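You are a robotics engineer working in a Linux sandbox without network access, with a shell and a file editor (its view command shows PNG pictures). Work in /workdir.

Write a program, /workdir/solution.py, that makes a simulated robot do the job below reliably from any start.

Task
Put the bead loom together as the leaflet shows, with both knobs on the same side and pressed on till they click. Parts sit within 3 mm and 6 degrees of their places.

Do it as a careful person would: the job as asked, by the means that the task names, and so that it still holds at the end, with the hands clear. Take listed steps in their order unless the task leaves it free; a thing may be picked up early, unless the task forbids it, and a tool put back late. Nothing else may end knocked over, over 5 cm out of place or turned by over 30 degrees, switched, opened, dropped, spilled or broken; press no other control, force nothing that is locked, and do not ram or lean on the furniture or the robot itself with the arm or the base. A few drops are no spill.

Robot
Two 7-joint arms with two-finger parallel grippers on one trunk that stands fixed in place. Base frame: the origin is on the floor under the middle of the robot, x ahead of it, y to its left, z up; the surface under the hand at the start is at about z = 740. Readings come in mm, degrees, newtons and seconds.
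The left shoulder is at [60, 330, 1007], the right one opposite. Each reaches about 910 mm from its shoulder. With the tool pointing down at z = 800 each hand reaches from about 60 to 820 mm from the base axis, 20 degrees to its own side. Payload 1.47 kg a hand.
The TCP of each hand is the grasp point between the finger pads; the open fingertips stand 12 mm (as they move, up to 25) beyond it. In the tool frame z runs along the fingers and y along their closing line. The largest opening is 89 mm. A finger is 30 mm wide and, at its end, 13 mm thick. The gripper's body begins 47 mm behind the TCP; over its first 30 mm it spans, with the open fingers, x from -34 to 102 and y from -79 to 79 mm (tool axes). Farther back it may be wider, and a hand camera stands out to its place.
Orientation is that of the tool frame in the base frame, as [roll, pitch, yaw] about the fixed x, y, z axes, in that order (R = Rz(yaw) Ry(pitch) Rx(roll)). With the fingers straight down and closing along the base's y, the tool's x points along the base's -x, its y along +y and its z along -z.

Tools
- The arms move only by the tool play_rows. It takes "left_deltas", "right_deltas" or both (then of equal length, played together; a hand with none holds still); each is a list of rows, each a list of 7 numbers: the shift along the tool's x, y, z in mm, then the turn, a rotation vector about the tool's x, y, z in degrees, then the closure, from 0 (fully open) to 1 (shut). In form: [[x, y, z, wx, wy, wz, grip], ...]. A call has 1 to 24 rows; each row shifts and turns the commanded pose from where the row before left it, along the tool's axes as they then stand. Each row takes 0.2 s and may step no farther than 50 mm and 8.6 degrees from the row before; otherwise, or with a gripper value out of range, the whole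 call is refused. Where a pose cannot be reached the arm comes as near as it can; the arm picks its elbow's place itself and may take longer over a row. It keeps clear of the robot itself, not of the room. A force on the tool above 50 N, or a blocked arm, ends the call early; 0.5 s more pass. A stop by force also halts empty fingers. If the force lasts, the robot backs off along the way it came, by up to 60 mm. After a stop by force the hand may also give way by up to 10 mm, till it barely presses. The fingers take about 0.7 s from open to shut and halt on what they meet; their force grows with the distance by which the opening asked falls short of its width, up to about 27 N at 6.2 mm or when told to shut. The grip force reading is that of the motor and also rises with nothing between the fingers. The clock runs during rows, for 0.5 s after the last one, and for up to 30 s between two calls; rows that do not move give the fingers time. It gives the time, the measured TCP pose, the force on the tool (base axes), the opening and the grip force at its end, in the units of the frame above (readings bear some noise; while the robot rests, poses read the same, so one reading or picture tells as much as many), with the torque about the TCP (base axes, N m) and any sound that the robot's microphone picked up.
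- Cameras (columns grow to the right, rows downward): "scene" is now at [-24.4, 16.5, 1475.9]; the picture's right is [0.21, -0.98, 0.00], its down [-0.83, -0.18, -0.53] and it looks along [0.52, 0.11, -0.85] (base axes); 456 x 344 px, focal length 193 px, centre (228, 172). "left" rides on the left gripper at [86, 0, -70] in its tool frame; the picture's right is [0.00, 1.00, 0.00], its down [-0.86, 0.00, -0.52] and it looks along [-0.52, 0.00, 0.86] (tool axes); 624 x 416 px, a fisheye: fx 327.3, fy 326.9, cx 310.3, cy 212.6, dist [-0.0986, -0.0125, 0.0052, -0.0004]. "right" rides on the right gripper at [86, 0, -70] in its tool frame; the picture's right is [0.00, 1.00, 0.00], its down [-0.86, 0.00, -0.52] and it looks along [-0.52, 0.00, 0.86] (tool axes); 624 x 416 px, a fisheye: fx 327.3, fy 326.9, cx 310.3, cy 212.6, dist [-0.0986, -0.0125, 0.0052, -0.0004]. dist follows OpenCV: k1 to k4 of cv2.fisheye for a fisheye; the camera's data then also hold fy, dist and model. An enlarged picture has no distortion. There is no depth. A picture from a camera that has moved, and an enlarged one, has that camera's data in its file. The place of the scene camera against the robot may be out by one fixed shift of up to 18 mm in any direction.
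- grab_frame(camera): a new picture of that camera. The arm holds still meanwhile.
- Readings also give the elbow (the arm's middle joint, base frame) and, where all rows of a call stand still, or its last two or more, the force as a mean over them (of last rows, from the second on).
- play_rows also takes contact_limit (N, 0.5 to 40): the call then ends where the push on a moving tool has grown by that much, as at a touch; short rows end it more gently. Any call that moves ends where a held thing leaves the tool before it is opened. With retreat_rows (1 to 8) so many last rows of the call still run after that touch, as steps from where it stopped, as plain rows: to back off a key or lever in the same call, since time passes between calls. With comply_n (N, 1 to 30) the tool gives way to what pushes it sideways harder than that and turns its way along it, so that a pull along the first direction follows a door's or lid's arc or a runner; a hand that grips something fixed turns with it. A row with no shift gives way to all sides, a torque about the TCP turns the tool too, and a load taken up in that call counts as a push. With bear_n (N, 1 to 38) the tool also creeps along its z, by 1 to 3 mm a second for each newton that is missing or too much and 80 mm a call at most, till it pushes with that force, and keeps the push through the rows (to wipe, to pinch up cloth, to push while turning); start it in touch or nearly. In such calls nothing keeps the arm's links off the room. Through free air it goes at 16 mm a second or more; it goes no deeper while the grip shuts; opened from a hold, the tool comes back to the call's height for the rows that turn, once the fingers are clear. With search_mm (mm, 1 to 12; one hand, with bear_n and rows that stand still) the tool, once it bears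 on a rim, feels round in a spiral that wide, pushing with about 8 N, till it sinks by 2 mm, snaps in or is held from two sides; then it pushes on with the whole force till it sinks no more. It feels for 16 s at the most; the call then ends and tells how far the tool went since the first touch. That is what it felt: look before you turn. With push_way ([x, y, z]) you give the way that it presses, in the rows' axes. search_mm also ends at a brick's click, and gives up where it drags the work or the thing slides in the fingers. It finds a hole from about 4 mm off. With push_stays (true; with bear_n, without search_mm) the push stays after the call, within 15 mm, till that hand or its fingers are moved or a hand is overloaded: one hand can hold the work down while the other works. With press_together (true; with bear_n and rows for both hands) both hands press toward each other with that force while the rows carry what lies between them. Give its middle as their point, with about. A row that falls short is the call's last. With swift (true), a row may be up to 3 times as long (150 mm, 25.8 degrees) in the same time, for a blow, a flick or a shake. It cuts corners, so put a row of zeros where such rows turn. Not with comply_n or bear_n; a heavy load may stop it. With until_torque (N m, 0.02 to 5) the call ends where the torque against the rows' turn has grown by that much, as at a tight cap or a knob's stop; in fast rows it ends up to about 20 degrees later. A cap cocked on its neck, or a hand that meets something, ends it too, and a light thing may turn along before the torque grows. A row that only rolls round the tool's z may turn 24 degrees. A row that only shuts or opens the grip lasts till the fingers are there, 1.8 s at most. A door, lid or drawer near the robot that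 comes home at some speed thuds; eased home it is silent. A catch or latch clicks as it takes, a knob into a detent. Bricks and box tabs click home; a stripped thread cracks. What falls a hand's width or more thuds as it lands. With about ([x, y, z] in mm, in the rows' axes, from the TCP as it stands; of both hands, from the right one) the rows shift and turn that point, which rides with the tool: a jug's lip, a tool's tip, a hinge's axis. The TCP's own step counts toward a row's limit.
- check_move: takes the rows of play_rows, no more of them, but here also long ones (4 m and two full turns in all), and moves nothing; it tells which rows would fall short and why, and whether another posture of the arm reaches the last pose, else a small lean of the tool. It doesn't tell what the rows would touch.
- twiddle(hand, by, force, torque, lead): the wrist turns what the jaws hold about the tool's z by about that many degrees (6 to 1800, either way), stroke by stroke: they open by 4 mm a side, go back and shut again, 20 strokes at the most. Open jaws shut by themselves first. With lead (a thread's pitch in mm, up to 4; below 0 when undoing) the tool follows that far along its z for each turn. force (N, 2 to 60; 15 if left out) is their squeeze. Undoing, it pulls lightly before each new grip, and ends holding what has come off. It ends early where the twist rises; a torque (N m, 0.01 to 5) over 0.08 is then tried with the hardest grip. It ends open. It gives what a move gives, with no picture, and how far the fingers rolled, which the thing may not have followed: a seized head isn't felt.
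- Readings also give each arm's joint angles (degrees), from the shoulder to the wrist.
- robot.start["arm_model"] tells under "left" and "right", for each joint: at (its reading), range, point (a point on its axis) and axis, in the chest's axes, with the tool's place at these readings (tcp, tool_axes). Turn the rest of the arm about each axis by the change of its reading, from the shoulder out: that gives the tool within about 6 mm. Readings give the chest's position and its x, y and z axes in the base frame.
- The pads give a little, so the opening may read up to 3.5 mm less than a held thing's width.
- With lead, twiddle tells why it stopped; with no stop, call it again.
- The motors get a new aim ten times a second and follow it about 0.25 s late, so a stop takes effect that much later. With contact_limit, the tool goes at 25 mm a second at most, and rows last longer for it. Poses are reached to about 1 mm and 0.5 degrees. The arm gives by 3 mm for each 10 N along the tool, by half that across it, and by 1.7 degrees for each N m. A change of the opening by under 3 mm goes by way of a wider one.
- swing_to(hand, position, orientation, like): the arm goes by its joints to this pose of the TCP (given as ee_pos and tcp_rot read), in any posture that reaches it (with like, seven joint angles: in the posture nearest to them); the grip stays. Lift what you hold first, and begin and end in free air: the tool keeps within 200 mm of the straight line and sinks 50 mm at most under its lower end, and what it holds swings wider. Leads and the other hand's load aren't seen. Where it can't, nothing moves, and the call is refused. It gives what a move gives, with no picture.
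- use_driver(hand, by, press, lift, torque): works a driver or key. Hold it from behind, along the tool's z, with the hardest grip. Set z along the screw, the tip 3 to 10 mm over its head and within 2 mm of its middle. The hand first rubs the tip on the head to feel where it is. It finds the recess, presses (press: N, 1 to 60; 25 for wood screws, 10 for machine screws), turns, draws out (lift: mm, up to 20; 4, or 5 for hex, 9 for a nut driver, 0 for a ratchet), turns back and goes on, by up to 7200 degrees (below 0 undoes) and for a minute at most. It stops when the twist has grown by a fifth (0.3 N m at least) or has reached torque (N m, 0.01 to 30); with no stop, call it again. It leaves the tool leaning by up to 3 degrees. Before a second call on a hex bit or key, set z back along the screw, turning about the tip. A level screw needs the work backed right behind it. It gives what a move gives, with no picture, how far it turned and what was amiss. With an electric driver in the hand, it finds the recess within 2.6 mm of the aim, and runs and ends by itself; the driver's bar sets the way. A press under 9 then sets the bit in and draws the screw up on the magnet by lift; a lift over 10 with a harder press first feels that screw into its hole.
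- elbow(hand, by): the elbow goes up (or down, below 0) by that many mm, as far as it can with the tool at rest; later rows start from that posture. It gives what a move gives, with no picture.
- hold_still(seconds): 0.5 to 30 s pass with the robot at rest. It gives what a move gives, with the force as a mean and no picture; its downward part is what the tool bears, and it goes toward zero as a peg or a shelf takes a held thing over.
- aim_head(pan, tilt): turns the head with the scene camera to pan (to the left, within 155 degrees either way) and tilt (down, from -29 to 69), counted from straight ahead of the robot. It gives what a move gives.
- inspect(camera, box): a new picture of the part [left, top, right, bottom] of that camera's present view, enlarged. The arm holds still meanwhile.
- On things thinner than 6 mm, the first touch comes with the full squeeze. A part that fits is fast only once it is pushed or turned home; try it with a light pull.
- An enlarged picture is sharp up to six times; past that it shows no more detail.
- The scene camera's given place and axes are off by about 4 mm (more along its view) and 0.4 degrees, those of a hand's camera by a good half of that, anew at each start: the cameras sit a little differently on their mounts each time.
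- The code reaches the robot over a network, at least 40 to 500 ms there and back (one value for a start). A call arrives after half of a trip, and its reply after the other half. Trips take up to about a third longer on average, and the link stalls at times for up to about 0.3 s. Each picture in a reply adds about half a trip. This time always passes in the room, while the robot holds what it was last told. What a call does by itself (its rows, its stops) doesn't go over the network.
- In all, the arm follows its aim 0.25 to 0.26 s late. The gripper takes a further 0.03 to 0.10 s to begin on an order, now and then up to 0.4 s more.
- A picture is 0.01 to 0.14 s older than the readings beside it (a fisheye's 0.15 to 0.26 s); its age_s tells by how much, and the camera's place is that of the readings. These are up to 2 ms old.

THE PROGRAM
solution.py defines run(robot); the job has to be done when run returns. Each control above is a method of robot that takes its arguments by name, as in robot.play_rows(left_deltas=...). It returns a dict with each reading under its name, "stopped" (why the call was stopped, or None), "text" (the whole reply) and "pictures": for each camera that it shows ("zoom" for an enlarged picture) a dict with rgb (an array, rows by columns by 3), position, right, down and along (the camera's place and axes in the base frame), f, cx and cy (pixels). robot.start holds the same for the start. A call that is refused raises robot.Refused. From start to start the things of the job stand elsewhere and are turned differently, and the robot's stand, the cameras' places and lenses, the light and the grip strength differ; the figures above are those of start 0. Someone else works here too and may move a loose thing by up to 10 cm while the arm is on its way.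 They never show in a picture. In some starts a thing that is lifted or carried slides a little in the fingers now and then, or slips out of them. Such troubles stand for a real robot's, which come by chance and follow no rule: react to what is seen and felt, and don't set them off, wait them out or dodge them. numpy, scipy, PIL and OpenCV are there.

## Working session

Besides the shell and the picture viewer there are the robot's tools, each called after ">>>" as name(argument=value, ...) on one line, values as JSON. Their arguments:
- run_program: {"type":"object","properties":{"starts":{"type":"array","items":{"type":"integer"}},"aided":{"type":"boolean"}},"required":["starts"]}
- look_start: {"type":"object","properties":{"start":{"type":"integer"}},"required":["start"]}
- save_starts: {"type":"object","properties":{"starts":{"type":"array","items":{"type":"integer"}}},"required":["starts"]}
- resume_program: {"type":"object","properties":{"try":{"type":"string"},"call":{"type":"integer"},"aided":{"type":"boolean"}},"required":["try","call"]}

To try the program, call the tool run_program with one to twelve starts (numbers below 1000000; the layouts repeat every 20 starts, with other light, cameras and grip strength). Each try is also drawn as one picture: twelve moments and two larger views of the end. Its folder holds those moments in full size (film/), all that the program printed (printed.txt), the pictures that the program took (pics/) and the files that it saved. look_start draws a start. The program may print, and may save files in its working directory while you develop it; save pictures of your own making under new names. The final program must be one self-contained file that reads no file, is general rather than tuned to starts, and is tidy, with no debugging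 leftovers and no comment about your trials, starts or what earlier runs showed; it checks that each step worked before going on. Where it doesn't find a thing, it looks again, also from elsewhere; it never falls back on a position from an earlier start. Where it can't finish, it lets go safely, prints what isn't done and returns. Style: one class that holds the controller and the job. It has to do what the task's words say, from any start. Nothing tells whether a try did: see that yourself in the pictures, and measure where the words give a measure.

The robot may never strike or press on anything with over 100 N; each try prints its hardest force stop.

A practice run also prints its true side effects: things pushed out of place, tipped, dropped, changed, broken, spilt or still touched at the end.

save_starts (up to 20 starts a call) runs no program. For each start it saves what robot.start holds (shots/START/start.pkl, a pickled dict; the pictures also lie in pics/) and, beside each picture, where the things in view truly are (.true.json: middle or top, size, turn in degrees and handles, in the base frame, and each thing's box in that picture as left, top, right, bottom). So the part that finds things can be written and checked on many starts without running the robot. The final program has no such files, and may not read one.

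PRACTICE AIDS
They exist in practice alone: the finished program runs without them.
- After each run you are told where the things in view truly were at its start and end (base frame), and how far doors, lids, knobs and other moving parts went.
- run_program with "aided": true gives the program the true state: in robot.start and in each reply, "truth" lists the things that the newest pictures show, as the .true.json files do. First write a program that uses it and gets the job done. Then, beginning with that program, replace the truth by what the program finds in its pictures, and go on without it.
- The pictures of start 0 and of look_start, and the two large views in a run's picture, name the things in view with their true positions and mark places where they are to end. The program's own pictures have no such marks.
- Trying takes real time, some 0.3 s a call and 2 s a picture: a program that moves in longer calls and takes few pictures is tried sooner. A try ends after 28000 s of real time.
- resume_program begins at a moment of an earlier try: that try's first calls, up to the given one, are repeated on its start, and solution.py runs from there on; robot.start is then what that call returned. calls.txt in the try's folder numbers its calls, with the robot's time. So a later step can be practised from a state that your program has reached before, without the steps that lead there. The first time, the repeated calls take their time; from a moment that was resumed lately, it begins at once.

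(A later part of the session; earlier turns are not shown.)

```bash
cd /workdir; ls; wc -l src/* dev/*; cat mk.sh; cat src/a_head.py src/b_forms.py
```

```text
dev
final.py
mk.sh
pics
runs
shots
solution.py
src
start0
truth_all.txt
   191 src/a_head.py
   167 src/b_forms.py
   237 src/c_vision.py
   177 src/d_motion.py
   224 src/e_look.py
   167 src/f_plan.py
   337 src/g_job.py
    59 dev/base.py
    29 dev/col.py
   107 dev/dbg.py
    23 dev/e1.py
    22 dev/e2.py
    29 dev/e3.py
    20 dev/e4.py
    47 dev/e5.py
    39 dev/e6.py
    29 dev/e7.py
    36 dev/e8.py
    43 dev/e9.py
    55 dev/fit2.py
    25 dev/fitboard.py
    11 dev/geom0.py
    13 dev/mont.py
    36 dev/off.py
    27 dev/offl.py
    15 dev/rect.py
    19 dev/s1.py
     7 dev/sv.py
     9 dev/t1.py
    27 dev/t2.py
    27 dev/t3.py
    13 dev/truth.py
     4 dev/tv.sh
    15 dev/x1.py
     5 dev/x2.py
  2291 total
#!/bin/bash
# mk.sh final | mk.sh [extra.py] [RUN CALL]
cd /workdir
cat src/a_head.py src/b_forms.py src/c_vision.py src/d_motion.py src/e_look.py src/f_plan.py src/g_job.py > final.py
if [ "$1" = final ]; then cp final.py solution.py; else cat final.py dev/dbg.py $1 > solution.py; fi
if [ -n "$2" ]; then echo "CK=($3,'$(base64 -w0 $(ls -d runs/$2*|head -1)/ck$(printf %03d $3).pkl)')" >> solution.py; fi
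python -c "import ast;ast.parse(open('/workdir/solution.py').read())"; wc -l final.py
"""Puts the bead loom together in the leaflet's order: pot, sides, rollers, knobs, combs.

Poses are 4 x 4 matrices in the base frame, in mm and degrees. Each part is found by its
colour and measured by fitting the edges of its known shape to the hand cameras' pictures.
"""
from itertools import islice, permutations, product
from types import SimpleNamespace

import cv2
import numpy as np
from scipy.spatial.transform import Rotation


# Poses

def shift(x=0.0, y=0.0, z=0.0):
    pose = np.eye(4)
    pose[:3, 3] = x, y, z
    return pose


def turn(x=0.0, y=0.0, z=0.0):
    """The turn by a rotation vector in degrees."""
    pose = np.eye(4)
    pose[:3, :3] = cv2.Rodrigues(np.radians([x, y, z]))[0]
    return pose


def motion(step):
    return shift(*step[:3]) @ turn(*step[3:])


def step_of(pose):
    return np.r_[pose[:3, 3], Rotation.from_matrix(pose[:3, :3]).as_rotvec(degrees=True)]


def inv(pose):
    return np.linalg.inv(pose)


def moved(pose, points):
    return points @ pose[:3, :3].T + pose[:3, 3]


def norm(vectors):
    return np.linalg.norm(vectors, axis=-1)


def unit(vectors):
    return vectors / np.maximum(norm(vectors), 1e-9)[..., None]


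def dot(these, those):
    return (these * those).sum(-1, keepdims=True)


def square_to(vectors, axes):
    """The directions at right angles to some unit axes that are nearest to the vectors."""
    return unit(vectors - dot(vectors, axes) * axes)


def wrap(angle):
    return (angle + 180.0) % 360.0 - 180.0


def bearing(vectors):
    return np.degrees(np.arctan2(vectors[..., 1], vectors[..., 0]))


# Shapes

def rectangle(x0, x1, y0, y1):
    return [(x0, y0), (x1, y0), (x1, y1), (x0, y1)]


def circle(radius, count=48):
    angles = np.arange(count) * 2 * np.pi / count
    return radius * np.c_[np.cos(angles), np.sin(angles)]


def mirrored(half):
    return half + [(-x, y) for x, y in reversed(half)]


def solid(outline, span=None, frame=np.eye(4), holes=(), seen=True):
    """An anticlockwise outline, drawn out along z over span, or without span spun round its second axis."""
    loops = [np.array(outline, float)] + [np.array(hole, float)[::-1] for hole in holes]
    filled = loops if span else [np.vstack([loops[0], loops[0][::-1] * (-1, 1)])]
    corner = filled[0].min(0) - 35
    cell = max(0.25, np.ptp(filled[0], axis=0).max() / 700)
    mask = np.zeros(np.ceil((filled[0].max(0) + 35 - corner) / cell).astype(int)[::-1], np.uint8)
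    cv2.fillPoly(mask, [np.round((loop - corner) / cell * 16).astype(np.int32) for loop in filled], 1, shift=4)
    field = (cv2.distanceTransform(1 - mask, cv2.DIST_L2, 5) - cv2.distanceTransform(mask, cv2.DIST_L2, 5)) * cell
    return SimpleNamespace(loops=loops, span=span, frame=frame, back=inv(frame), corner=corner, cell=cell,
                           field=field, seen=seen)


def block(x0, x1, y0, y1, z0, z1, seen=True):
    return solid(rectangle(x0, x1, y0, y1), (z0, z1), seen=seen)


def solid_distance(body, points):
    local = moved(body.back, points)
    flat = local[:, :2] if body.span else np.c_[np.hypot(local[:, 0], local[:, 1]), local[:, 2]]
    index = np.clip((flat - body.corner) / body.cell, 0, np.array(body.field.shape[::-1]) - 1)
    column, row = np.round(index).astype(int).T
    across = body.field[row, column]
    if not body.span:
        return across
    along = np.maximum(body.span[0] - local[:, 2], local[:, 2] - body.span[1])
    return np.hypot(np.maximum(across, 0), np.maximum(along, 0)) + np.minimum(np.maximum(across, along), 0)


def solid_edges(body, spacing):
    """Samples of the outward edges: point, tangent and the normals of the two faces that meet there."""
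    samples = []

    def line(start, end, first, second):
        length = norm(end - start)
        count = max(1, round(length / spacing))
        for share in (np.arange(count) + 0.75) / (count + 0.5):
            samples.append([start + share * (end - start), (end - start) / length, first, second])

    up = np.array([0.0, 0.0, 1.0])
    rays = np.c_[circle(1.0), np.zeros(48)]
    flanks = unit(rays + np.roll(rays, 1, 0))
    for number, loop in enumerate(body.loops):
        ways = unit(np.roll(loop, -1, 0) - loop)
        outs = np.c_[ways[:, 1], -ways[:, 0]]
        for here, there, way, out, before in zip(loop, np.roll(loop, -1, 0), ways, outs, np.roll(outs, 1, 0)):
            convex = before @ way < -1e-6
            if body.span:
                low, high = body.span
                line(np.r_[here, high], np.r_[there, high], np.r_[out, 0], up)
                if number == 0:
                    line(np.r_[here, low], np.r_[there, low], np.r_[out, 0], -up)
                if convex:
                    line(np.r_[here, low], np.r_[here, high], np.r_[out, 0], np.r_[before, 0])
            elif here[0] > 0:
                for ray, flank, following in zip(rays, flanks, np.roll(flanks, -1, 0)):
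                    start = here[0] * ray + here[1] * up
                    if convex:
                        samples.append([start, np.cross(up, ray), out[0] * ray + out[1] * up,
                                        before[0] * ray + before[1] * up])
                    if out[0] > 0.8 and norm(there - here) > 2:
                        line(start, there[0] * ray + there[1] * up, out[0] * flank + out[1] * up,
                             out[0] * following + out[1] * up)
    samples = np.array(samples) @ body.frame[:3, :3].T
    samples[:, 0] += body.frame[:3, 3]
    return samples


def shape(bodies, spacing, **traits):
    """A thing's form, made of solids, with sample points on its edges, within it and just around it."""
    edges = [solid_edges(body, spacing) for body in bodies]
    points = np.vstack(edges)[:, 0]
    low, high = points.min(0), points.max(0)
    form = SimpleNamespace(bodies=bodies, points=points, low=low, high=high, middle=(low + high) / 2,
                           radius=norm(high - low) / 2, pieces=[samples[:, 0] for samples in edges],
                           edges=np.vstack([samples for samples, body in zip(edges, bodies) if body.seen]), **traits)
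    cloud = np.random.default_rng(0).uniform(low - 8, high + 8, (6000, 3))
    depth = distance(form, np.eye(4), cloud)
    form.core = cloud[(depth < -1.5) & (depth > -9)][:70]
    form.halo = cloud[(depth > 3) & (depth < 8)][:90]
    return form


def distance(form, pose, points, within=30.0):
    """Signed distances of points from a form; those beyond `within` read as that."""
    local = (points - pose[:3, 3]) @ pose[:3, :3]
    near = np.flatnonzero(((local > form.low - within) & (local < form.high + within)).all(1))
    result = np.full(len(points), within)
    for body in form.bodies if len(near) else ():
        result[near] = np.minimum(result[near], solid_distance(body, local[near]))
    return result


def gap(these, those, within=30.0):
    """The least distance between two lists of (form, pose)."""
    least = within
    for (form, pose), (other, place) in product(these, those):
        if norm(moved(pose, form.middle) - moved(place, other.middle)) < form.radius + other.radius + least:
            least = min(distance(form, pose, moved(place, other.points), max(least, 1.0)).min(),
                        distance(other, place, moved(pose, form.points), max(least, 1.0)).min(), least)
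    return least


def lowest(form, pose):
    return (form.points @ pose[2, :3]).min() + pose[2, 3]


DOWN = turn(y=180)
STAND = turn(x=90)
ACROSS = turn(z=90) @ STAND
SIGN = {"left": 1, "right": -1}
OTHER = {"left": "right", "right": "left"}
EASY = (-20, -22, 0, 130, 0, 72, -20)
WIDEST = 89.0
SLACK = 13.0
LENS = shift(86, 0, -70) @ turn(y=-31.2)
RESTING = (8, 8, 0.1, 0.1, 0.1, 8)
FREE = (4, 4, 4, 6, 6, 6)
COUNTS = {"leaflet": 1, "cup": 1, "board": 1, "pot": 1, "side": 2, "knob": 2, "comb": 2, "roller": 2, "stand": 2}
PARTS = ("pot", "side", "roller", "knob", "comb")
STATIONS = [[(470, 330, 270), (470, 120, 90)], [(380, 300, 180), (600, 200, 180)], [(520, 480, 90), (330, 80, 200)]]

POCKETS = [rectangle(x - 18.35, x + 18.35, y - 6.4, y + 6.4) for x, y in product((-75.1, 75.1), (-38, 38))]
SIDE_HALF = [(57.5, 0), (57.5, -8.3), (58.7, -9.5), (91.3, -9.5), (92.5, -8.3), (92.5, 0), (136, 0), (136, 49),
             (127.3, 49), (125.2, 46), (125.2, 31.8), (113.7, 31.8), (113.7, 46), (104, 64), (98.2, 64),
             (96.9, 62.5), (96.9, 52), (83.7, 52), (83.7, 62.5), (82.1, 64), (74, 64), (56, 20)]
ROLLER_HALF = [(0, -46.5), (4, -46.5), (5, -45.5), (5, -31.3), (10.2, -31.3), (11, -30.5), (11, -1.2), (10, -1.2),
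               (10, 1.2), (11, 1.2), (11, 30.5), (10.2, 31.3), (5, 31.3), (5, 56), (3.6, 58.5), (0, 58.5)]
KNOB_HALF = [(0, 14), (5.2, 14), (5.2, 1), (6.2, 0), (13.3, 0), (16, 2.7), (16, 16.2), (14.2, 18), (0, 18)]
UPRIGHT = np.eye(4)

# sure: the share of a thing's edges that close pictures must bear out; stances: the ways it can lie, with the height
# of what it lies on; twins: poses with nearly the same outline.
FORMS = {
    "leaflet": shape([solid([(-97, 0), (97, 0), (0, 265)], (-210, 210), ACROSS)], 8.0,
                     colours=["paper"], sure=0.3, stances=[(UPRIGHT, 0)], twins=[]),
    "cup": shape([solid([(0, 0), (30, 0), (44, 100), (0, 100)])], 12.0,
                 colours=["orange"], sure=0, stances=[(UPRIGHT, 0)], twins=[]),
    "board": shape([solid(rectangle(-140, 140, -54, 54), (0, 14), holes=[circle(24.8)] + POCKETS)], 3.0,
                   colours=["wood", "pale"], sure=0.68, stances=[(UPRIGHT, 0)], twins=[]),
    "pot": shape([solid([(0, 0), (22.5, 0), (24, 1.5), (24, 33), (23, 34), (0, 34)]),
                  solid([(0, 33), (20.5, 33), (20.5, 34.1), (0, 34.1)])], 4.0,
                 colours=["green"], sure=0.55, stances=[(UPRIGHT, 0), (STAND, 0)], twins=[shift(z=34) @ DOWN]),
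    "side": shape([solid(mirrored(SIDE_HALF), (-6, 6), STAND)], 2.5,
                  colours=["yellow"], sure=0.65, stances=[(UPRIGHT, 1), (STAND, 0)], twins=[]),
    "roller": shape([solid(ROLLER_HALF, None, turn(y=90))], 4.0,
                    colours=["wood"], sure=0.5, stances=[(UPRIGHT, 10), (UPRIGHT, 0)], twins=[DOWN]),
    "knob": shape([solid(KNOB_HALF)], 3.0,
                  colours=["red"], sure=0.35, stances=[(UPRIGHT, 0), (STAND, 0)], twins=[shift(z=18) @ DOWN]),
    "comb": shape([solid(mirrored([(31.5, 0), (31.5, 8), (48, 8), (48, 24)]), (-6, 6), STAND),
                   block(-29, 29, -3, 3, 24, 29, seen=False)], 2.0,
                  colours=["blue"], sure=0.55, stances=[(UPRIGHT, 0), (STAND, 0)], twins=[shift(z=29) @ DOWN]),
    "stand": shape([block(-52, 52, -50, 50, 0, 6), block(-46, -33, -50, 50, 6, 23.5), block(33, 46, -50, 50, 6, 23.5)],
                   4.0, colours=["pale", "wood"], sure=0, stances=[(UPRIGHT, 0)], twins=[turn(z=90)]),
}
# The leaflet has the floor's colour, so it is known by the foot of its front against the table.
FORMS["leaflet"].core = np.array([(x, 0.37 * z - 97, z) for x in range(-200, 201, 40) for z in (5, 12, 25, 60)])
FORMS["leaflet"].halo = np.array([(x, y, 0) for x in range(-200, 201, 80) for y in (-104, -115, -140)]
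                                 + [(x * end, -88, 8) for x in range(216, 260, 4) for end in (-1, 1)])
# The cup's lid is white, so it is known by its foot.
FORMS["cup"].core = FORMS["cup"].core[FORMS["cup"].core[:, 2] < 40]
FINGER = shape([solid(mirrored([(16, -42), (16, -2.3), (13.7, 0)]), (-13, 0), STAND),
                solid([(0, -97), (41, -97), (41, -56), (14, -40), (0, -40)], (-15, 15), ACROSS)], 4.0)
PALM = shape([solid(mirrored([(37, -152), (37, -110), (27, -43)]), (-53, 53), STAND),
              solid([(30, -135), (111, -88), (99, -63), (75, -76), (30, -110)], (-13, 13), STAND),
              block(-57, -30, -15, 15, -118, -81), solid(circle(50, 8), (-300, -152))], 8.0)


def fingertip(opening):
    """How far the fingertips stand beyond the TCP."""
    return np.sqrt(55 ** 2 - (opening / 2 - 9) ** 2) - 29.7


def gripper(tool, opening):
    finger = shift(0, opening / 2, fingertip(opening))
    return [(FINGER, tool @ finger), (FINGER, tool @ turn(z=180) @ finger), (PALM, tool)]


def corners_of(*openings):
    """The outermost points of the gripper at some openings, in the tool's frame."""
    points = np.vstack([moved(pose, form.points) for opening in openings for form, pose in gripper(UPRIGHT, opening)])
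    return points[np.unique((points @ np.random.default_rng(0).normal(size=(3, 300))).argmax(0))]


def yaw_of(tools):
    """How far tools are turned about the vertical from DOWN."""
    return np.degrees(np.arctan2(-tools[..., 1, 0] - tools[..., 0, 1], tools[..., 1, 1] - tools[..., 0, 0]))


def lean_of(tool):
    return step_of(turn(z=-yaw_of(tool)) @ tool @ DOWN)[3:]


def posture(hand, tools):
    """The arm at some tool poses, with its elbow up: points along it, its span and the angles of its wrist."""
    shoulder, axis = np.array([60.0, 330 * SIGN[hand], 1007]), tools[..., :3, 2]
    knuckle = tools[..., :3, 3] - 247 * axis
    forearm = knuckle - shoulder
    for _ in range(4):
        offset = square_to(forearm, axis)
        wrist = knuckle - 76 * offset
        span, ahead = norm(wrist - shoulder)[..., None], unit(wrist - shoulder)
        over = square_to(UPRIGHT[2, :3], ahead)
        dip = np.arccos(np.clip((span ** 2 + 351 ** 2 - 298 ** 2) / (2 * 351 * span), -1, 1))
        forearm = np.cos(dip + 0.22) * ahead - np.sin(dip + 0.22) * over
    elbow = wrist - 351 * (np.cos(dip) * ahead - np.sin(dip) * over)
    twist = np.arccos(np.clip(dot(square_to(axis, forearm), square_to(-over, forearm)), -1, 1))
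    bend = np.arccos(np.clip(dot(forearm, axis), -1, 1))
    roll = -SIGN[hand] * np.arctan2(-dot(offset, tools[..., :3, 1]), dot(offset, tools[..., :3, 0]))
    points = [elbow, wrist - 200 * forearm, wrist - 100 * forearm, wrist] + [knuckle + z * axis for z in (0, 80, 160)]
    return SimpleNamespace(points=np.stack(points, -2), span=span[..., 0], heading=bearing(wrist - shoulder),
                           twist=np.degrees(twist[..., 0]), bend=np.degrees(bend[..., 0]), roll=np.degrees(roll[..., 0]))


def strain(hand, tools):
    """A rough measure of how awkward tool poses are for an arm: 0 is easy, 10 is out of reach."""
    arm = posture(hand, tools)
    return (np.interp(arm.span, (170, 250, 330, 520, 610, 632, 645), (10, 2, 0, 0, 1.5, 3, 10))
            + np.interp(arm.twist, (60, 110, 160), (0, 1, 3)) + np.interp(np.abs(arm.roll), (60, 140, 180), (0, 0.5, 2.5))
            + np.interp(arm.bend, (0, 15, 35, 150, 175), (2, 1.2, 0, 0, 5))
            + np.interp(arm.points[..., 4, 0], (-20, 60, 160), (10, 2, 0))
            + np.interp(tools[..., 2, 2], (-1, -0.6, -0.3, 0.1), (0, 0.8, 2.5, 10)))


def jostle(hand, tools, others):
    """How much a hand's arm at some tool poses is in the way of the other arm at others, on the scale of strain."""
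    radii = np.array([65, 60, 55, 55, 55, 50, 35])
    apart = norm(posture(hand, tools).points[..., None, :] - posture(OTHER[hand], others).points[..., None, :, :])
    return np.interp((apart - radii[:, None] - radii).min((-1, -2)), (-20, 20, 100), (10, 2, 0))


def grips_of(form, pinches):
    """Ways to hold a part: the tool in the part's frame, the width between the pads, and a cost.

    A pinch is a frame whose y is the closing line, a width, and a test for the (x, z) where both pads can bear.
    """
    tools, widths, costs = [], [], []
    patch = np.array([(x, 0, z) for x in np.arange(-60.0, 61, 1.5) for z in np.arange(-60.0, 61, 1.5)])
    for frame, width, bears in pinches:
        face = patch[bears(patch[:, 0], patch[:, 2])]
        for angle, depth, aside in product(range(0, 360, 15), (3, 6.5, 10, 14, 20, 27), (-10, -5, 0, 5, 10)):
            pad = turn(y=angle) @ shift(aside, 0, depth)
            x, _, z = moved(inv(pad), face).T
            under = (np.abs(x) < 15) & (z < -1) & (z > -40)
            if under.sum() > 4:
                spread = min(np.hypot(x[under].std(), z[under].std()), 14)
                lever = abs(moved(inv(frame), form.middle)[0] - face[under, 0].mean())
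                cost = (lever + 25) / (4 * spread + 1) + 4 / min(1 - z[under].mean(), 15) + abs(x[under].mean()) / 20
                tools += [frame @ pad @ shift(z=-fingertip(width)) @ turn(z=flip) for flip in (0, 180)]
                widths += [width] * 2
                costs += [cost] * 2
    return SimpleNamespace(tools=np.array(tools), widths=np.array(widths), costs=np.array(costs) - min(costs))


def face_test(form, frame):
    return lambda x, z: distance(form, inv(frame), np.c_[x, 0 * x, z]) < 0


def equip(kind, symmetries, pinches):
    FORMS[kind].symmetries, FORMS[kind].grips = np.array(symmetries), grips_of(FORMS[kind], pinches)


SPINS = range(0, 360, 15)
equip("pot", [turn(z=angle) for angle in SPINS], [(shift(z=17), 48, lambda x, z: (x == 0) & (abs(z) < 16))])
equip("knob", [turn(z=angle) for angle in SPINS], [(shift(z=9.5), 32, lambda x, z: (x == 0) & (abs(z) < 7))])
equip("roller", [turn(x=angle) for angle in SPINS], [(UPRIGHT, 22, lambda x, z: (z == 0) & (abs(x) < 30))])
equip("side", [UPRIGHT, turn(z=180)],
      [(frame, 12, face_test(FORMS["side"], frame)) for frame in (shift(0, 0, 10), shift(66, 0, 28), shift(100, 0, 35))]
      + [(shift(0, 0, 10) @ STAND, 20, lambda x, z: (abs(x) < 55) & (abs(z) < 6))])
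equip("comb", [UPRIGHT, turn(z=180)],
      [(frame, 12, face_test(FORMS["comb"], frame)) for frame in (shift(0, 0, 14), shift(32, 0, 16))]
      + [(shift(40, 0, 16) @ STAND, 16, lambda x, z: (abs(x) < 8) & (abs(z) < 6))])
```

```bash
cd /workdir; cat src/c_vision.py src/d_motion.py
```

```text
# Pictures

# Logarithms of red over green and of blue over green, counted from those of the table top.
HUES = {"table": (0, 0), "paper": (0.11, -0.11), "pale": (0.19, -0.25), "wood": (0.33, -0.42), "yellow": (0.28, -0.9),
        "orange": (0.8, -0.7), "red": (0.95, -0.02), "blue": (-0.2, 0.55), "green": (-0.35, -0.35)}
HIDDEN = len(HUES)


def project(view, points, camera=None):
    """Pixels of points; those behind the camera land far outside the picture."""
    camera = view.camera if camera is None else camera
    right, down, along = camera[:3, :3].T @ (points.reshape(-1, 3) - camera[:3, 3]).T
    scale = 1 / np.maximum(along, 1e-3)
    if view.bend is not None:
        radius = np.sqrt(right * right + down * down) + 1e-6
        angle = np.arctan(radius * scale)
        scale = angle * np.polyval(view.bend, angle * angle) / radius
    pixels = np.stack([right * scale, down * scale], -1) * view.focal + view.centre
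    return pixels.reshape(points.shape[:-1] + (2,))


def lookup(image, pixels):
    """An image's values at pixels; outside it, those of its border."""
    column = np.clip(pixels[..., 0] + 0.5, 0, image.shape[1] - 1).astype(int)
    row = np.clip(pixels[..., 1] + 0.5, 0, image.shape[0] - 1).astype(int)
    return image[row, column]


def chroma(rgb):
    return np.log((rgb[..., [0, 2]] + 4) / (rgb[..., 1:2] + 4))


def view_of(picture):
    axes = np.array([picture["right"], picture["down"], picture["along"]]).T
    camera = shift(*picture["position"])
    camera[:3, :3] = Rotation.from_matrix(axes).as_matrix()
    fisheye = picture.get("model") == "fisheye"
    return SimpleNamespace(rgb=cv2.GaussianBlur(picture["rgb"].astype(np.float32), (0, 0), 0.7), camera=camera,
                           focal=np.array([picture["f"], picture["fy" if fisheye else "f"]]),
                           centre=np.array([picture["cx"], picture["cy"]]) - 0.5,
                           bend=np.r_[np.flip(picture["dist"]), 1] if fisheye else None)


def colour_labels(rgb, tint):
    """Each pixel's index in HUES; HIDDEN where it is black. The pot's picture of beads counts as green."""
    hues = chroma(rgb) - tint
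    labels = np.argmin([((hues - hue) ** 2).sum(-1) for hue in HUES.values()], axis=0).astype(np.uint8)
    labels[(rgb.max(-1) < 0.4 * np.median(rgb.max(-1))) & (labels < 3) | (rgb.max(-1) < 20)] = HIDDEN
    green = list(HUES).index("green")
    for contour in cv2.findContours(np.uint8(labels == green), cv2.RETR_EXTERNAL, cv2.CHAIN_APPROX_SIMPLE)[0]:
        cv2.fillConvexPoly(labels, cv2.convexHull(contour), green)
    labels[[0, -1]] = labels[:, [0, -1]] = HIDDEN
    return labels


def has_colour(labels, form):
    return np.isin(labels, [list(HUES).index(colour) for colour in form.colours])


def covered_by(view, clouds):
    """The pixels within the convex hulls of some clouds of points."""
    mask = np.zeros(view.rgb.shape[:2], np.uint8)
    for points in clouds:
        points = points[(points - view.camera[:3, 3]) @ view.camera[:3, 2] > 20]
        if len(points) > 2:
            pixels = np.round(np.clip(project(view, points), -9000, 9000)).astype(np.int32)
            cv2.fillConvexPoly(mask, cv2.convexHull(pixels), 1)
    return cv2.dilate(mask, np.ones((5, 5))) > 0


def evidence(view, form, known):
    """For each pixel: 1 if it may show the form, -1 if it shows something else, 0 if that cannot be told."""
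    own = has_colour(view.labels, form)
    values = np.where(own, 1.0, np.where(view.labels <= 1, -1.0, -0.4)).astype(np.float32)
    values[view.labels == HIDDEN] = 0
    for other, pose in view.blockers + known:
        covered = covered_by(view, [moved(pose, piece) for piece in other.pieces])
        if other is FORMS["leaflet"] or other is FINGER or other is PALM:
            values[covered] = 0
        else:
            values[covered & has_colour(view.labels, other)] = 0
    values = cv2.GaussianBlur(values, (0, 0), 1.0)
    values[[0, -1]] = values[:, [0, -1]] = 0
    return values


def table_top(views, height):
    """Spots 8 mm apart on the table before the robot. The floor beyond it loses its colour in the views."""
    grid = np.stack(np.meshgrid(np.arange(100, 1100, 8.0), np.arange(-900, 900, 8.0), [height]), -1)[:, :, 0]
    labels = np.array([lookup(view.labels, project(view, grid)) for view in views])
    bare = cv2.erode(np.uint8((labels == 0).sum(0) > (labels == 1).sum(0)), np.ones((3, 3)))
    rim = max(cv2.findContours(bare, cv2.RETR_EXTERNAL, cv2.CHAIN_APPROX_SIMPLE)[0], key=cv2.contourArea)
    spots = grid[cv2.fillConvexPoly(np.zeros_like(bare), cv2.convexHull(rim), 1) > 0]
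    for view in views:
        view.labels[(view.labels < 3) & ~covered_by(view, [spots])] = 0
    return spots[:, :2]


def agreement(views, images, form, poses):
    """For each pose, how well the form fills its colour in the views without being lost in it."""
    points = np.vstack([form.core, form.halo]) @ poses[:, :3, :3].transpose(0, 2, 1) + poses[:, None, :3, 3]
    values = np.array([lookup(image, project(view, points)) for view, image in zip(views, images)])
    core, halo = values[..., :len(form.core)], values[..., len(form.core):]
    return (core.mean(2).sum(0) - 0.7 * np.maximum(halo, 0).mean(2).sum(0)) / (np.abs(core).mean(2).sum(0) + 0.5)


def scattered(form, poses, axes, noise, random):
    """The poses, each shifted and turned at random by about `noise`, six numbers in the given axes."""
    heart, steps = form.core.mean(0), random.normal(size=(len(poses), 6)) * noise
    result = poses.copy()
    result[:, :3, :3] = Rotation.from_rotvec(steps[:, 3:] @ axes.T, degrees=True).as_matrix() @ poses[:, :3, :3]
    result[:, :3, 3] += steps[:, :3] @ axes.T + (poses - result)[:, :3, :3] @ heart
    return result


def guesses(views, images, form, stance, spots, random):
    """Random poses in a stance that put some of the form over a spot where its colour shows."""
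    spots = np.c_[spots, np.full(len(spots), moved(stance, form.core)[:, 2].mean())]
    values = np.array([lookup(image, project(view, spots)) for view, image in zip(views, images)])
    spots = spots[values.sum(0) > 0.25 * np.abs(values).sum(0) + 0.2]
    count = int(np.clip(8 * len(spots), 200, 1500)) if len(spots) else 0
    poses = np.tile(stance, (count, 1, 1))
    for pose in poses:
        pose[:] = turn(z=random.uniform(0, 360)) @ pose
        pose[:2, 3] += (random.choice(spots) - moved(pose, random.choice(form.core)))[:2]
    return poses


def search(views, images, form, poses, axes, noise, random):
    """Breeds from some poses the one that agrees best with the colours, and gives its score too."""
    for spread in (1.0, 0.7, 0.5, 0.35, 0.25, 0.15, 0.1):
        best = poses[np.argsort(-agreement(views, images, form, poses))[:int(4 + 30 * spread)]]
        poses = np.vstack([best, scattered(form, np.repeat(best, 13, 0), axes, spread * np.array(noise), random)])
    scores = agreement(views, images, form, poses)
    return poses[scores.argmax()], scores.max()


def visible_edges(view, form, pose, others):
    """The edge samples that the view should show: outlines and sharp creases with nothing before them."""
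    edges = form.edges @ pose[:3, :3].T
    points = edges[:, 0] + pose[:3, 3]
    sight = unit(view.camera[:3, 3] - points)
    first, second = (edges[:, 2] * sight).sum(1), (edges[:, 3] * sight).sum(1)
    crease = (first > 0.15) & (second > 0.15) & ((edges[:, 2] * edges[:, 3]).sum(1) < 0.5)
    pixels = project(view, points)
    inside = ((pixels > 4) & (pixels < np.array(view.rgb.shape[1::-1]) - 5)).all(1)
    chosen = np.flatnonzero(((first * second < 0) | crease) & inside)
    room = norm(view.camera[:3, 3] - points[chosen])[:, None]
    ranges = np.hstack([np.minimum(np.geomspace(1.5, 130, 22), room - 40),
                        np.maximum(room - np.linspace(50, 150, 8), 1.5)])
    starts = points[chosen] + 0.7 * unit(edges[chosen, 2] + edges[chosen, 3])
    rays = (starts[:, None] + ranges[..., None] * sight[chosen, None]).reshape(-1, 3)
    free = distance(form, pose, rays, 1.0) > -0.1
    for other, place in view.blockers + others:
        free &= distance(other, place, rays, 2.0) > np.minimum(0.3 + 0.02 * ranges.ravel(), 1.5)
    return form.edges[chosen[free.reshape(-1, 30).all(1)]]


def match_edges(view, form, pose, edges, reach):
    """Looks across each edge sample, about reach mm either way, for the form's edge in the picture.

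    Offsets are shares of that reach; slopes tell how they change as the points move in the base frame.
    """
    points = moved(pose, edges[:, 0])
    pixels = project(view, points)
    along = unit(project(view, moved(pose, edges[:, 0] + 0.5 * edges[:, 1])) - pixels)
    across = along[:, ::-1] * (1, -1)
    outward = project(view, moved(pose, edges[:, 0] + 0.5 * (edges[:, 2] + edges[:, 3]))) - pixels
    across *= np.where((across * outward).sum(1) < 0, -1, 1)[:, None]
    slopes = ((project(view, points + 0.1 * np.eye(3)[:, None]) - pixels) * across).sum(-1).T / 0.1
    density = np.median(norm(slopes))
    span = max(reach * density, 2 + reach / 2)
    offsets = np.linspace(-span - 1, span + 1, 41)
    line = pixels[:, None] + offsets[:, None] * across[:, None]
    profile = sum(cv2.remap(view.rgb, (line + aside * along[:, None]).astype(np.float32), None, cv2.INTER_CUBIC,
                            borderMode=cv2.BORDER_REPLICATE) for aside in (-1, 0, 1)) / 3
    contrast = norm(np.gradient(profile, offsets, axis=1))
    owned = has_colour(lookup(view.labels, line - max(2.5, 0.7 * density) * across[:, None]), form)
    peak = (contrast >= np.roll(contrast, 1, 1)) & (contrast >= np.roll(contrast, -1, 1)) & (np.abs(offsets) < span)
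    merit = contrast * peak * np.where(owned, 1, 0.2) * np.exp(-(offsets / span) ** 2)
    rows, best = np.arange(len(edges)), np.clip(merit.argmax(1), 1, 39)
    before, top, after = (contrast[rows, best + step] for step in (-1, 0, 1))
    fraction = np.clip(0.5 * (before - after) / np.minimum(before - 2 * top + after, -1e-6), -1, 1)
    offset = offsets[best] + fraction * (offsets[1] - offsets[0])
    found = (top > 2.5) & peak[rows, best]
    return SimpleNamespace(view=view, points=points[found], slopes=slopes[found] / span, offsets=offset[found] / span,
                           owned=owned[rows, best][found], count=len(edges))


def matches_of(views, form, pose, others, reach):
    shown = [(view, visible_edges(view, form, pose, others)) for view in views]
    return [match_edges(view, form, pose, edges, reach) for view, edges in shown if len(edges)]


def effects(match, frame):
    """How the matched edges move for each mm and degree that the thing moves in the frame's axes."""
    turning = np.radians(np.cross(match.points - frame[:3, 3], match.slopes))
    return np.hstack([match.slopes @ frame[:3, :3], turning @ frame[:3, :3]])


def adjusted(step, play, rows, matches):
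    """One round of least squares in which wrong matches count for little and the step stays within about `play`."""
    offsets = np.concatenate([match.offsets for match in matches])
    trust = np.concatenate([np.where(match.owned, 400, 80) / max(match.count, 25) for match in matches])
    rows, play, change = np.vstack(rows), np.array(play, float), np.zeros(len(step))
    for scale in (1.0, 0.5, 0.35, 0.25, 0.25):
        weights = trust / (1 + ((offsets - rows @ change) / scale) ** 2)
        change = np.linalg.solve((rows.T * weights) @ rows + np.diag(play ** -2),
                                 rows.T @ (weights * offsets) - step / play ** 2)
    return step + change


def fit(views, form, pose, frame, play, others, reaches=(7, 4, 2, 1, 0.6)):
    """Fits a pose to the views' edges. It may move by about `play`, six numbers in the frame's axes.

    Gives the pose, the share of its edges that the pictures bear out, and the number of edges in view.
    """
    step, fitted = np.zeros(6), pose
    for reach in reaches:
        matches = matches_of(views, form, fitted, others, reach)
        if not matches:
            return SimpleNamespace(pose=pose, share=0.0, count=0)
        step = adjusted(step, play, [effects(match, frame @ shift(*step[:3])) for match in matches], matches)
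        fitted = frame @ motion(step) @ inv(frame) @ pose
    matches = matches_of(views, form, fitted, others, 0.8)
    count = sum(match.count for match in matches)
    good = sum((match.owned & (np.abs(match.offsets) < 0.6)).sum() for match in matches)
    return SimpleNamespace(pose=fitted, share=good / (count + 3), count=count)




def best_fit(views, form, pose, play, others, twins=False, reaches=(7, 4, 2, 1, 0.6)):
    """The best of the fits from a pose and, if asked, from its twins, which have to be clearly better."""
    frame = shift(*moved(pose, form.middle))
    fits = [fit(views, form, pose @ twin, frame, play, others, reaches) for twin in [UPRIGHT] + form.twins * twins]
    return max(fits, key=lambda one: (one.share - (0.15 if one is fits[0] else 0.3)) * (one.count + 1))
class LoomBuilder:
    """Drives the robot and does the job. A step that goes wrong raises RuntimeError and is tried anew."""

    def __init__(self, robot):
        self.robot = robot
        self.reading = robot.start
        self.aim = {hand: self.tool(hand) for hand in SIGN}
        self.asked = {hand: WIDEST for hand in SIGN}
        self.held = {hand: None for hand in SIGN}
        self.mount = {hand: np.eye(4) for hand in SIGN}
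        self.wide = {hand: view_of(robot.start["pictures"][hand]) for hand in SIGN}
        self.tint = {}
        self.table = 740.0
        self.spots = None
        self.things = []
        self.board = None
        self.slots = []
        self.shunned = []
        self.clicked = False
        self.trouble_spot = None
        self.random = np.random.default_rng(0)

    # Readings and the room

    def tool(self, hand):
        pose = shift(*self.reading[hand + "_ee_pos"])
        pose[:3, :3] = Rotation.from_euler("xyz", self.reading[hand + "_tcp_rot"], degrees=True).as_matrix()
        return pose

    def width(self, hand):
        return self.reading[hand + "_grip_width"]

    def load(self, hand, tool):
        """The shapes that move with a hand."""
        part = self.held[hand]
        return gripper(tool, self.width(hand)) + ([(part.form, tool @ part.in_tool)] if part else [])

    def holder(self, part):
        return next((hand for hand in SIGN if self.held[hand] is part), None)

    def surroundings(self, hand):
        return self.obstacles() + self.load(OTHER[hand], self.tool(OTHER[hand]))

    def obstacles(self, *without):
        skipped = [id(thing) for thing in without + tuple(self.held.values())]
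        return [(thing.form, thing.pose) for thing in self.things if id(thing) not in skipped]

    def clearance(self, shapes, obstacles):
        return min(gap(shapes, obstacles), min(lowest(*item) for item in shapes) - self.table)

    # Moving

    def rows(self, hand, poses):
        closure = 1 - self.asked[hand] / WIDEST
        return [[*map(float, step_of(inv(before) @ after)), float(closure)]
                for before, after in zip([self.aim[hand]] + poses, poses)]

    def note(self, reply):
        self.reading = reply
        self.clicked |= "snap" in reply["text"] or "heard: click" in reply["text"]
        for hand, part in self.held.items():
            if part:
                part.pose = self.tool(hand) @ part.in_tool
        return reply["stopped"]

    def play(self, hand, poses, **options):
        """Runs through the poses, one a row, and tells why it stopped early, if it did."""
        for first in range(0, len(poses), 24):
            batch = poses[first:first + 24]
            stopped = self.note(self.robot.play_rows(**{hand + "_deltas": self.rows(hand, batch)}, **options))
            self.aim[hand] = self.tool(hand) if stopped else batch[-1]
            if stopped:
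                return stopped
        return None

    def spaced(self, hand, poses, stride, swivel=7.0):
        """Fills in the way through the poses with steps of at most stride mm and swivel degrees."""
        steps = []
        for before, after in zip([self.aim[hand]] + poses, poses):
            step = step_of(inv(before) @ after)
            count = int(max(norm(step[:3]) / stride, norm(step[3:]) / swivel, 0.001) + 0.999)
            steps += [before @ motion(step * (index + 1) / count) for index in range(count)]
        return steps

    def glide(self, hand, goal, stride=15.0, **options):
        """Goes straight to a pose nearby."""
        return self.play(hand, self.spaced(hand, [goal], stride, min(stride, 7.0)), **options)

    def swing(self, hand, goal, like=None):
        angles = Rotation.from_matrix(goal[:3, :3]).as_euler("xyz", degrees=True)
        like = self.reading[hand + "_joint angles"] if like is None else like
        try:
            stopped = self.note(self.robot.swing_to(hand=hand, position=goal[:3, 3].tolist(),
                                                    orientation=angles.tolist(), like=[float(q) for q in like]))
        except self.robot.Refused:
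            return False
        self.aim[hand] = self.tool(hand) if stopped else goal
        return not stopped

    def set_opening(self, hand, opening):
        self.asked[hand] = opening
        self.play(hand, [self.aim[hand]])

    def reachable(self, hand, poses):
        chosen = poses[::-1][::-(-len(poses) // 24)][::-1]
        try:
            return "fall short" not in self.robot.check_move(**{hand + "_deltas": self.rows(hand, chosen)})["text"]
        except self.robot.Refused:
            return False

    def route(self, hand, goal, spin, bow, margin):
        """Poses from the hand's aim to the goal, raised as far as is needed to clear everything, or None."""
        start = self.aim[hand]
        yaw, lean, last_lean = yaw_of(start), lean_of(start), lean_of(goal)
        way = goal[:3, 3] - start[:3, 3]
        count = int(max((norm(way) + abs(bow)) / 20, (abs(spin) + norm(last_lean - lean)) / 6)) + 1
        obstacles = self.surroundings(hand)
        poses, lifts = [], []
        for share in np.linspace(0, 1, count + 1):
            pose = (shift(*start[:3, 3] + share * way + (bow * np.sin(np.pi * share), 0, 0))
                    @ turn(z=yaw + share * spin) @ turn(*lean + share * (last_lean - lean)) @ DOWN)
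            lift = 0.0
            while (short := margin - self.clearance(self.load(hand, shift(z=lift) @ pose), obstacles)) > 0:
                lift += max(short, 4.0 + lift / 8)
                if pose[2, 3] + lift > self.table + 420:
                    return None
            poses.append(pose)
            lifts.append(lift)
        apart = np.abs(np.subtract.outer(np.arange(count + 1), np.arange(count + 1)))
        lifts = (np.array(lifts) - 12 * np.maximum(apart - 1, 0)).max(1)
        return [shift(z=lift) @ pose for lift, pose in zip(lifts, poses)] + [goal]

    def follow_route(self, hand, goal, then=()):
        """Takes a hand round everything to the goal, in a posture from which it also reaches the poses in `then`."""
        start = self.aim[hand] = self.tool(hand)
        sweep = wrap(posture(hand, goal).heading - posture(hand, start).heading)
        spins = wrap(yaw_of(goal) - yaw_of(start)) + np.array([0, -360, 360])
        rolls = np.abs(self.reading[hand + "_joint angles"][6] + SIGN[hand] * (spins - sweep))
        for bow, (_, spin) in product((0, 120, -120), sorted(zip(rolls[rolls < 230], spins[rolls < 230]))):
            poses = self.route(hand, goal, spin, bow, 14.0 if self.held[hand] else 25.0)
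            if poses and self.reachable(hand, poses + list(then)):
                steps = self.spaced(hand, poses, *((21.0, 7.0) if self.held[hand] else (40.0, 8.0)))
                stopped = self.play(hand, steps + [goal] * 2)
                if stopped or norm(self.tool(hand)[:3, 3] - goal[:3, 3]) > 8:
                    raise RuntimeError(f"the {hand} hand did not arrive ({stopped})")
                return True
        return False

    def is_twisted(self, hand):
        angles = self.reading[hand + "_joint angles"]
        return abs(angles[2]) > 60 or abs(angles[4]) > 100 or angles[5] < 0

    def travel(self, hand, goal, then=()):
        """Follows a route to the goal, if need be after untwisting the arm. Tells whether there was one."""
        if self.follow_route(hand, goal, then):
            return True
        if self.is_twisted(hand):
            self.park(hand)
            return self.follow_route(hand, goal, then)
        return False

    def park(self, hand):
        """Takes a hand out to its own side, above everything, and its arm into an easy posture."""
        goal = shift(400, 460 * SIGN[hand], self.table + 280) @ turn(z=180) @ DOWN
        if norm(self.aim[hand][:3, 3] - goal[:3, 3]) > 5 and not self.follow_route(hand, goal):
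            self.glide(hand, shift(z=max(self.table + 340 - self.aim[hand][2, 3], 1)) @ self.aim[hand], 25.0)
            if self.tool(hand)[2, 3] < self.table + 200 or not self.swing(hand, shift(z=60) @ goal, EASY):
                raise RuntimeError(f"the {hand} hand found no way out")
            self.glide(hand, goal)
        if self.is_twisted(hand):
            self.swing(hand, goal, EASY)

    def standoff(self, hand, tool):
        """The nearest pose behind a tool pose from which the hand can rise freely."""
        poses, obstacles = [tool @ shift(z=-back) for back in (45, 80, 120, 160)], self.surroundings(hand)
        return next((pose for pose in poses if all(gap(self.load(hand, shift(z=rise) @ pose), obstacles, 6.0) > 4
                                                   for rise in range(0, 150, 15))), poses[0])
```

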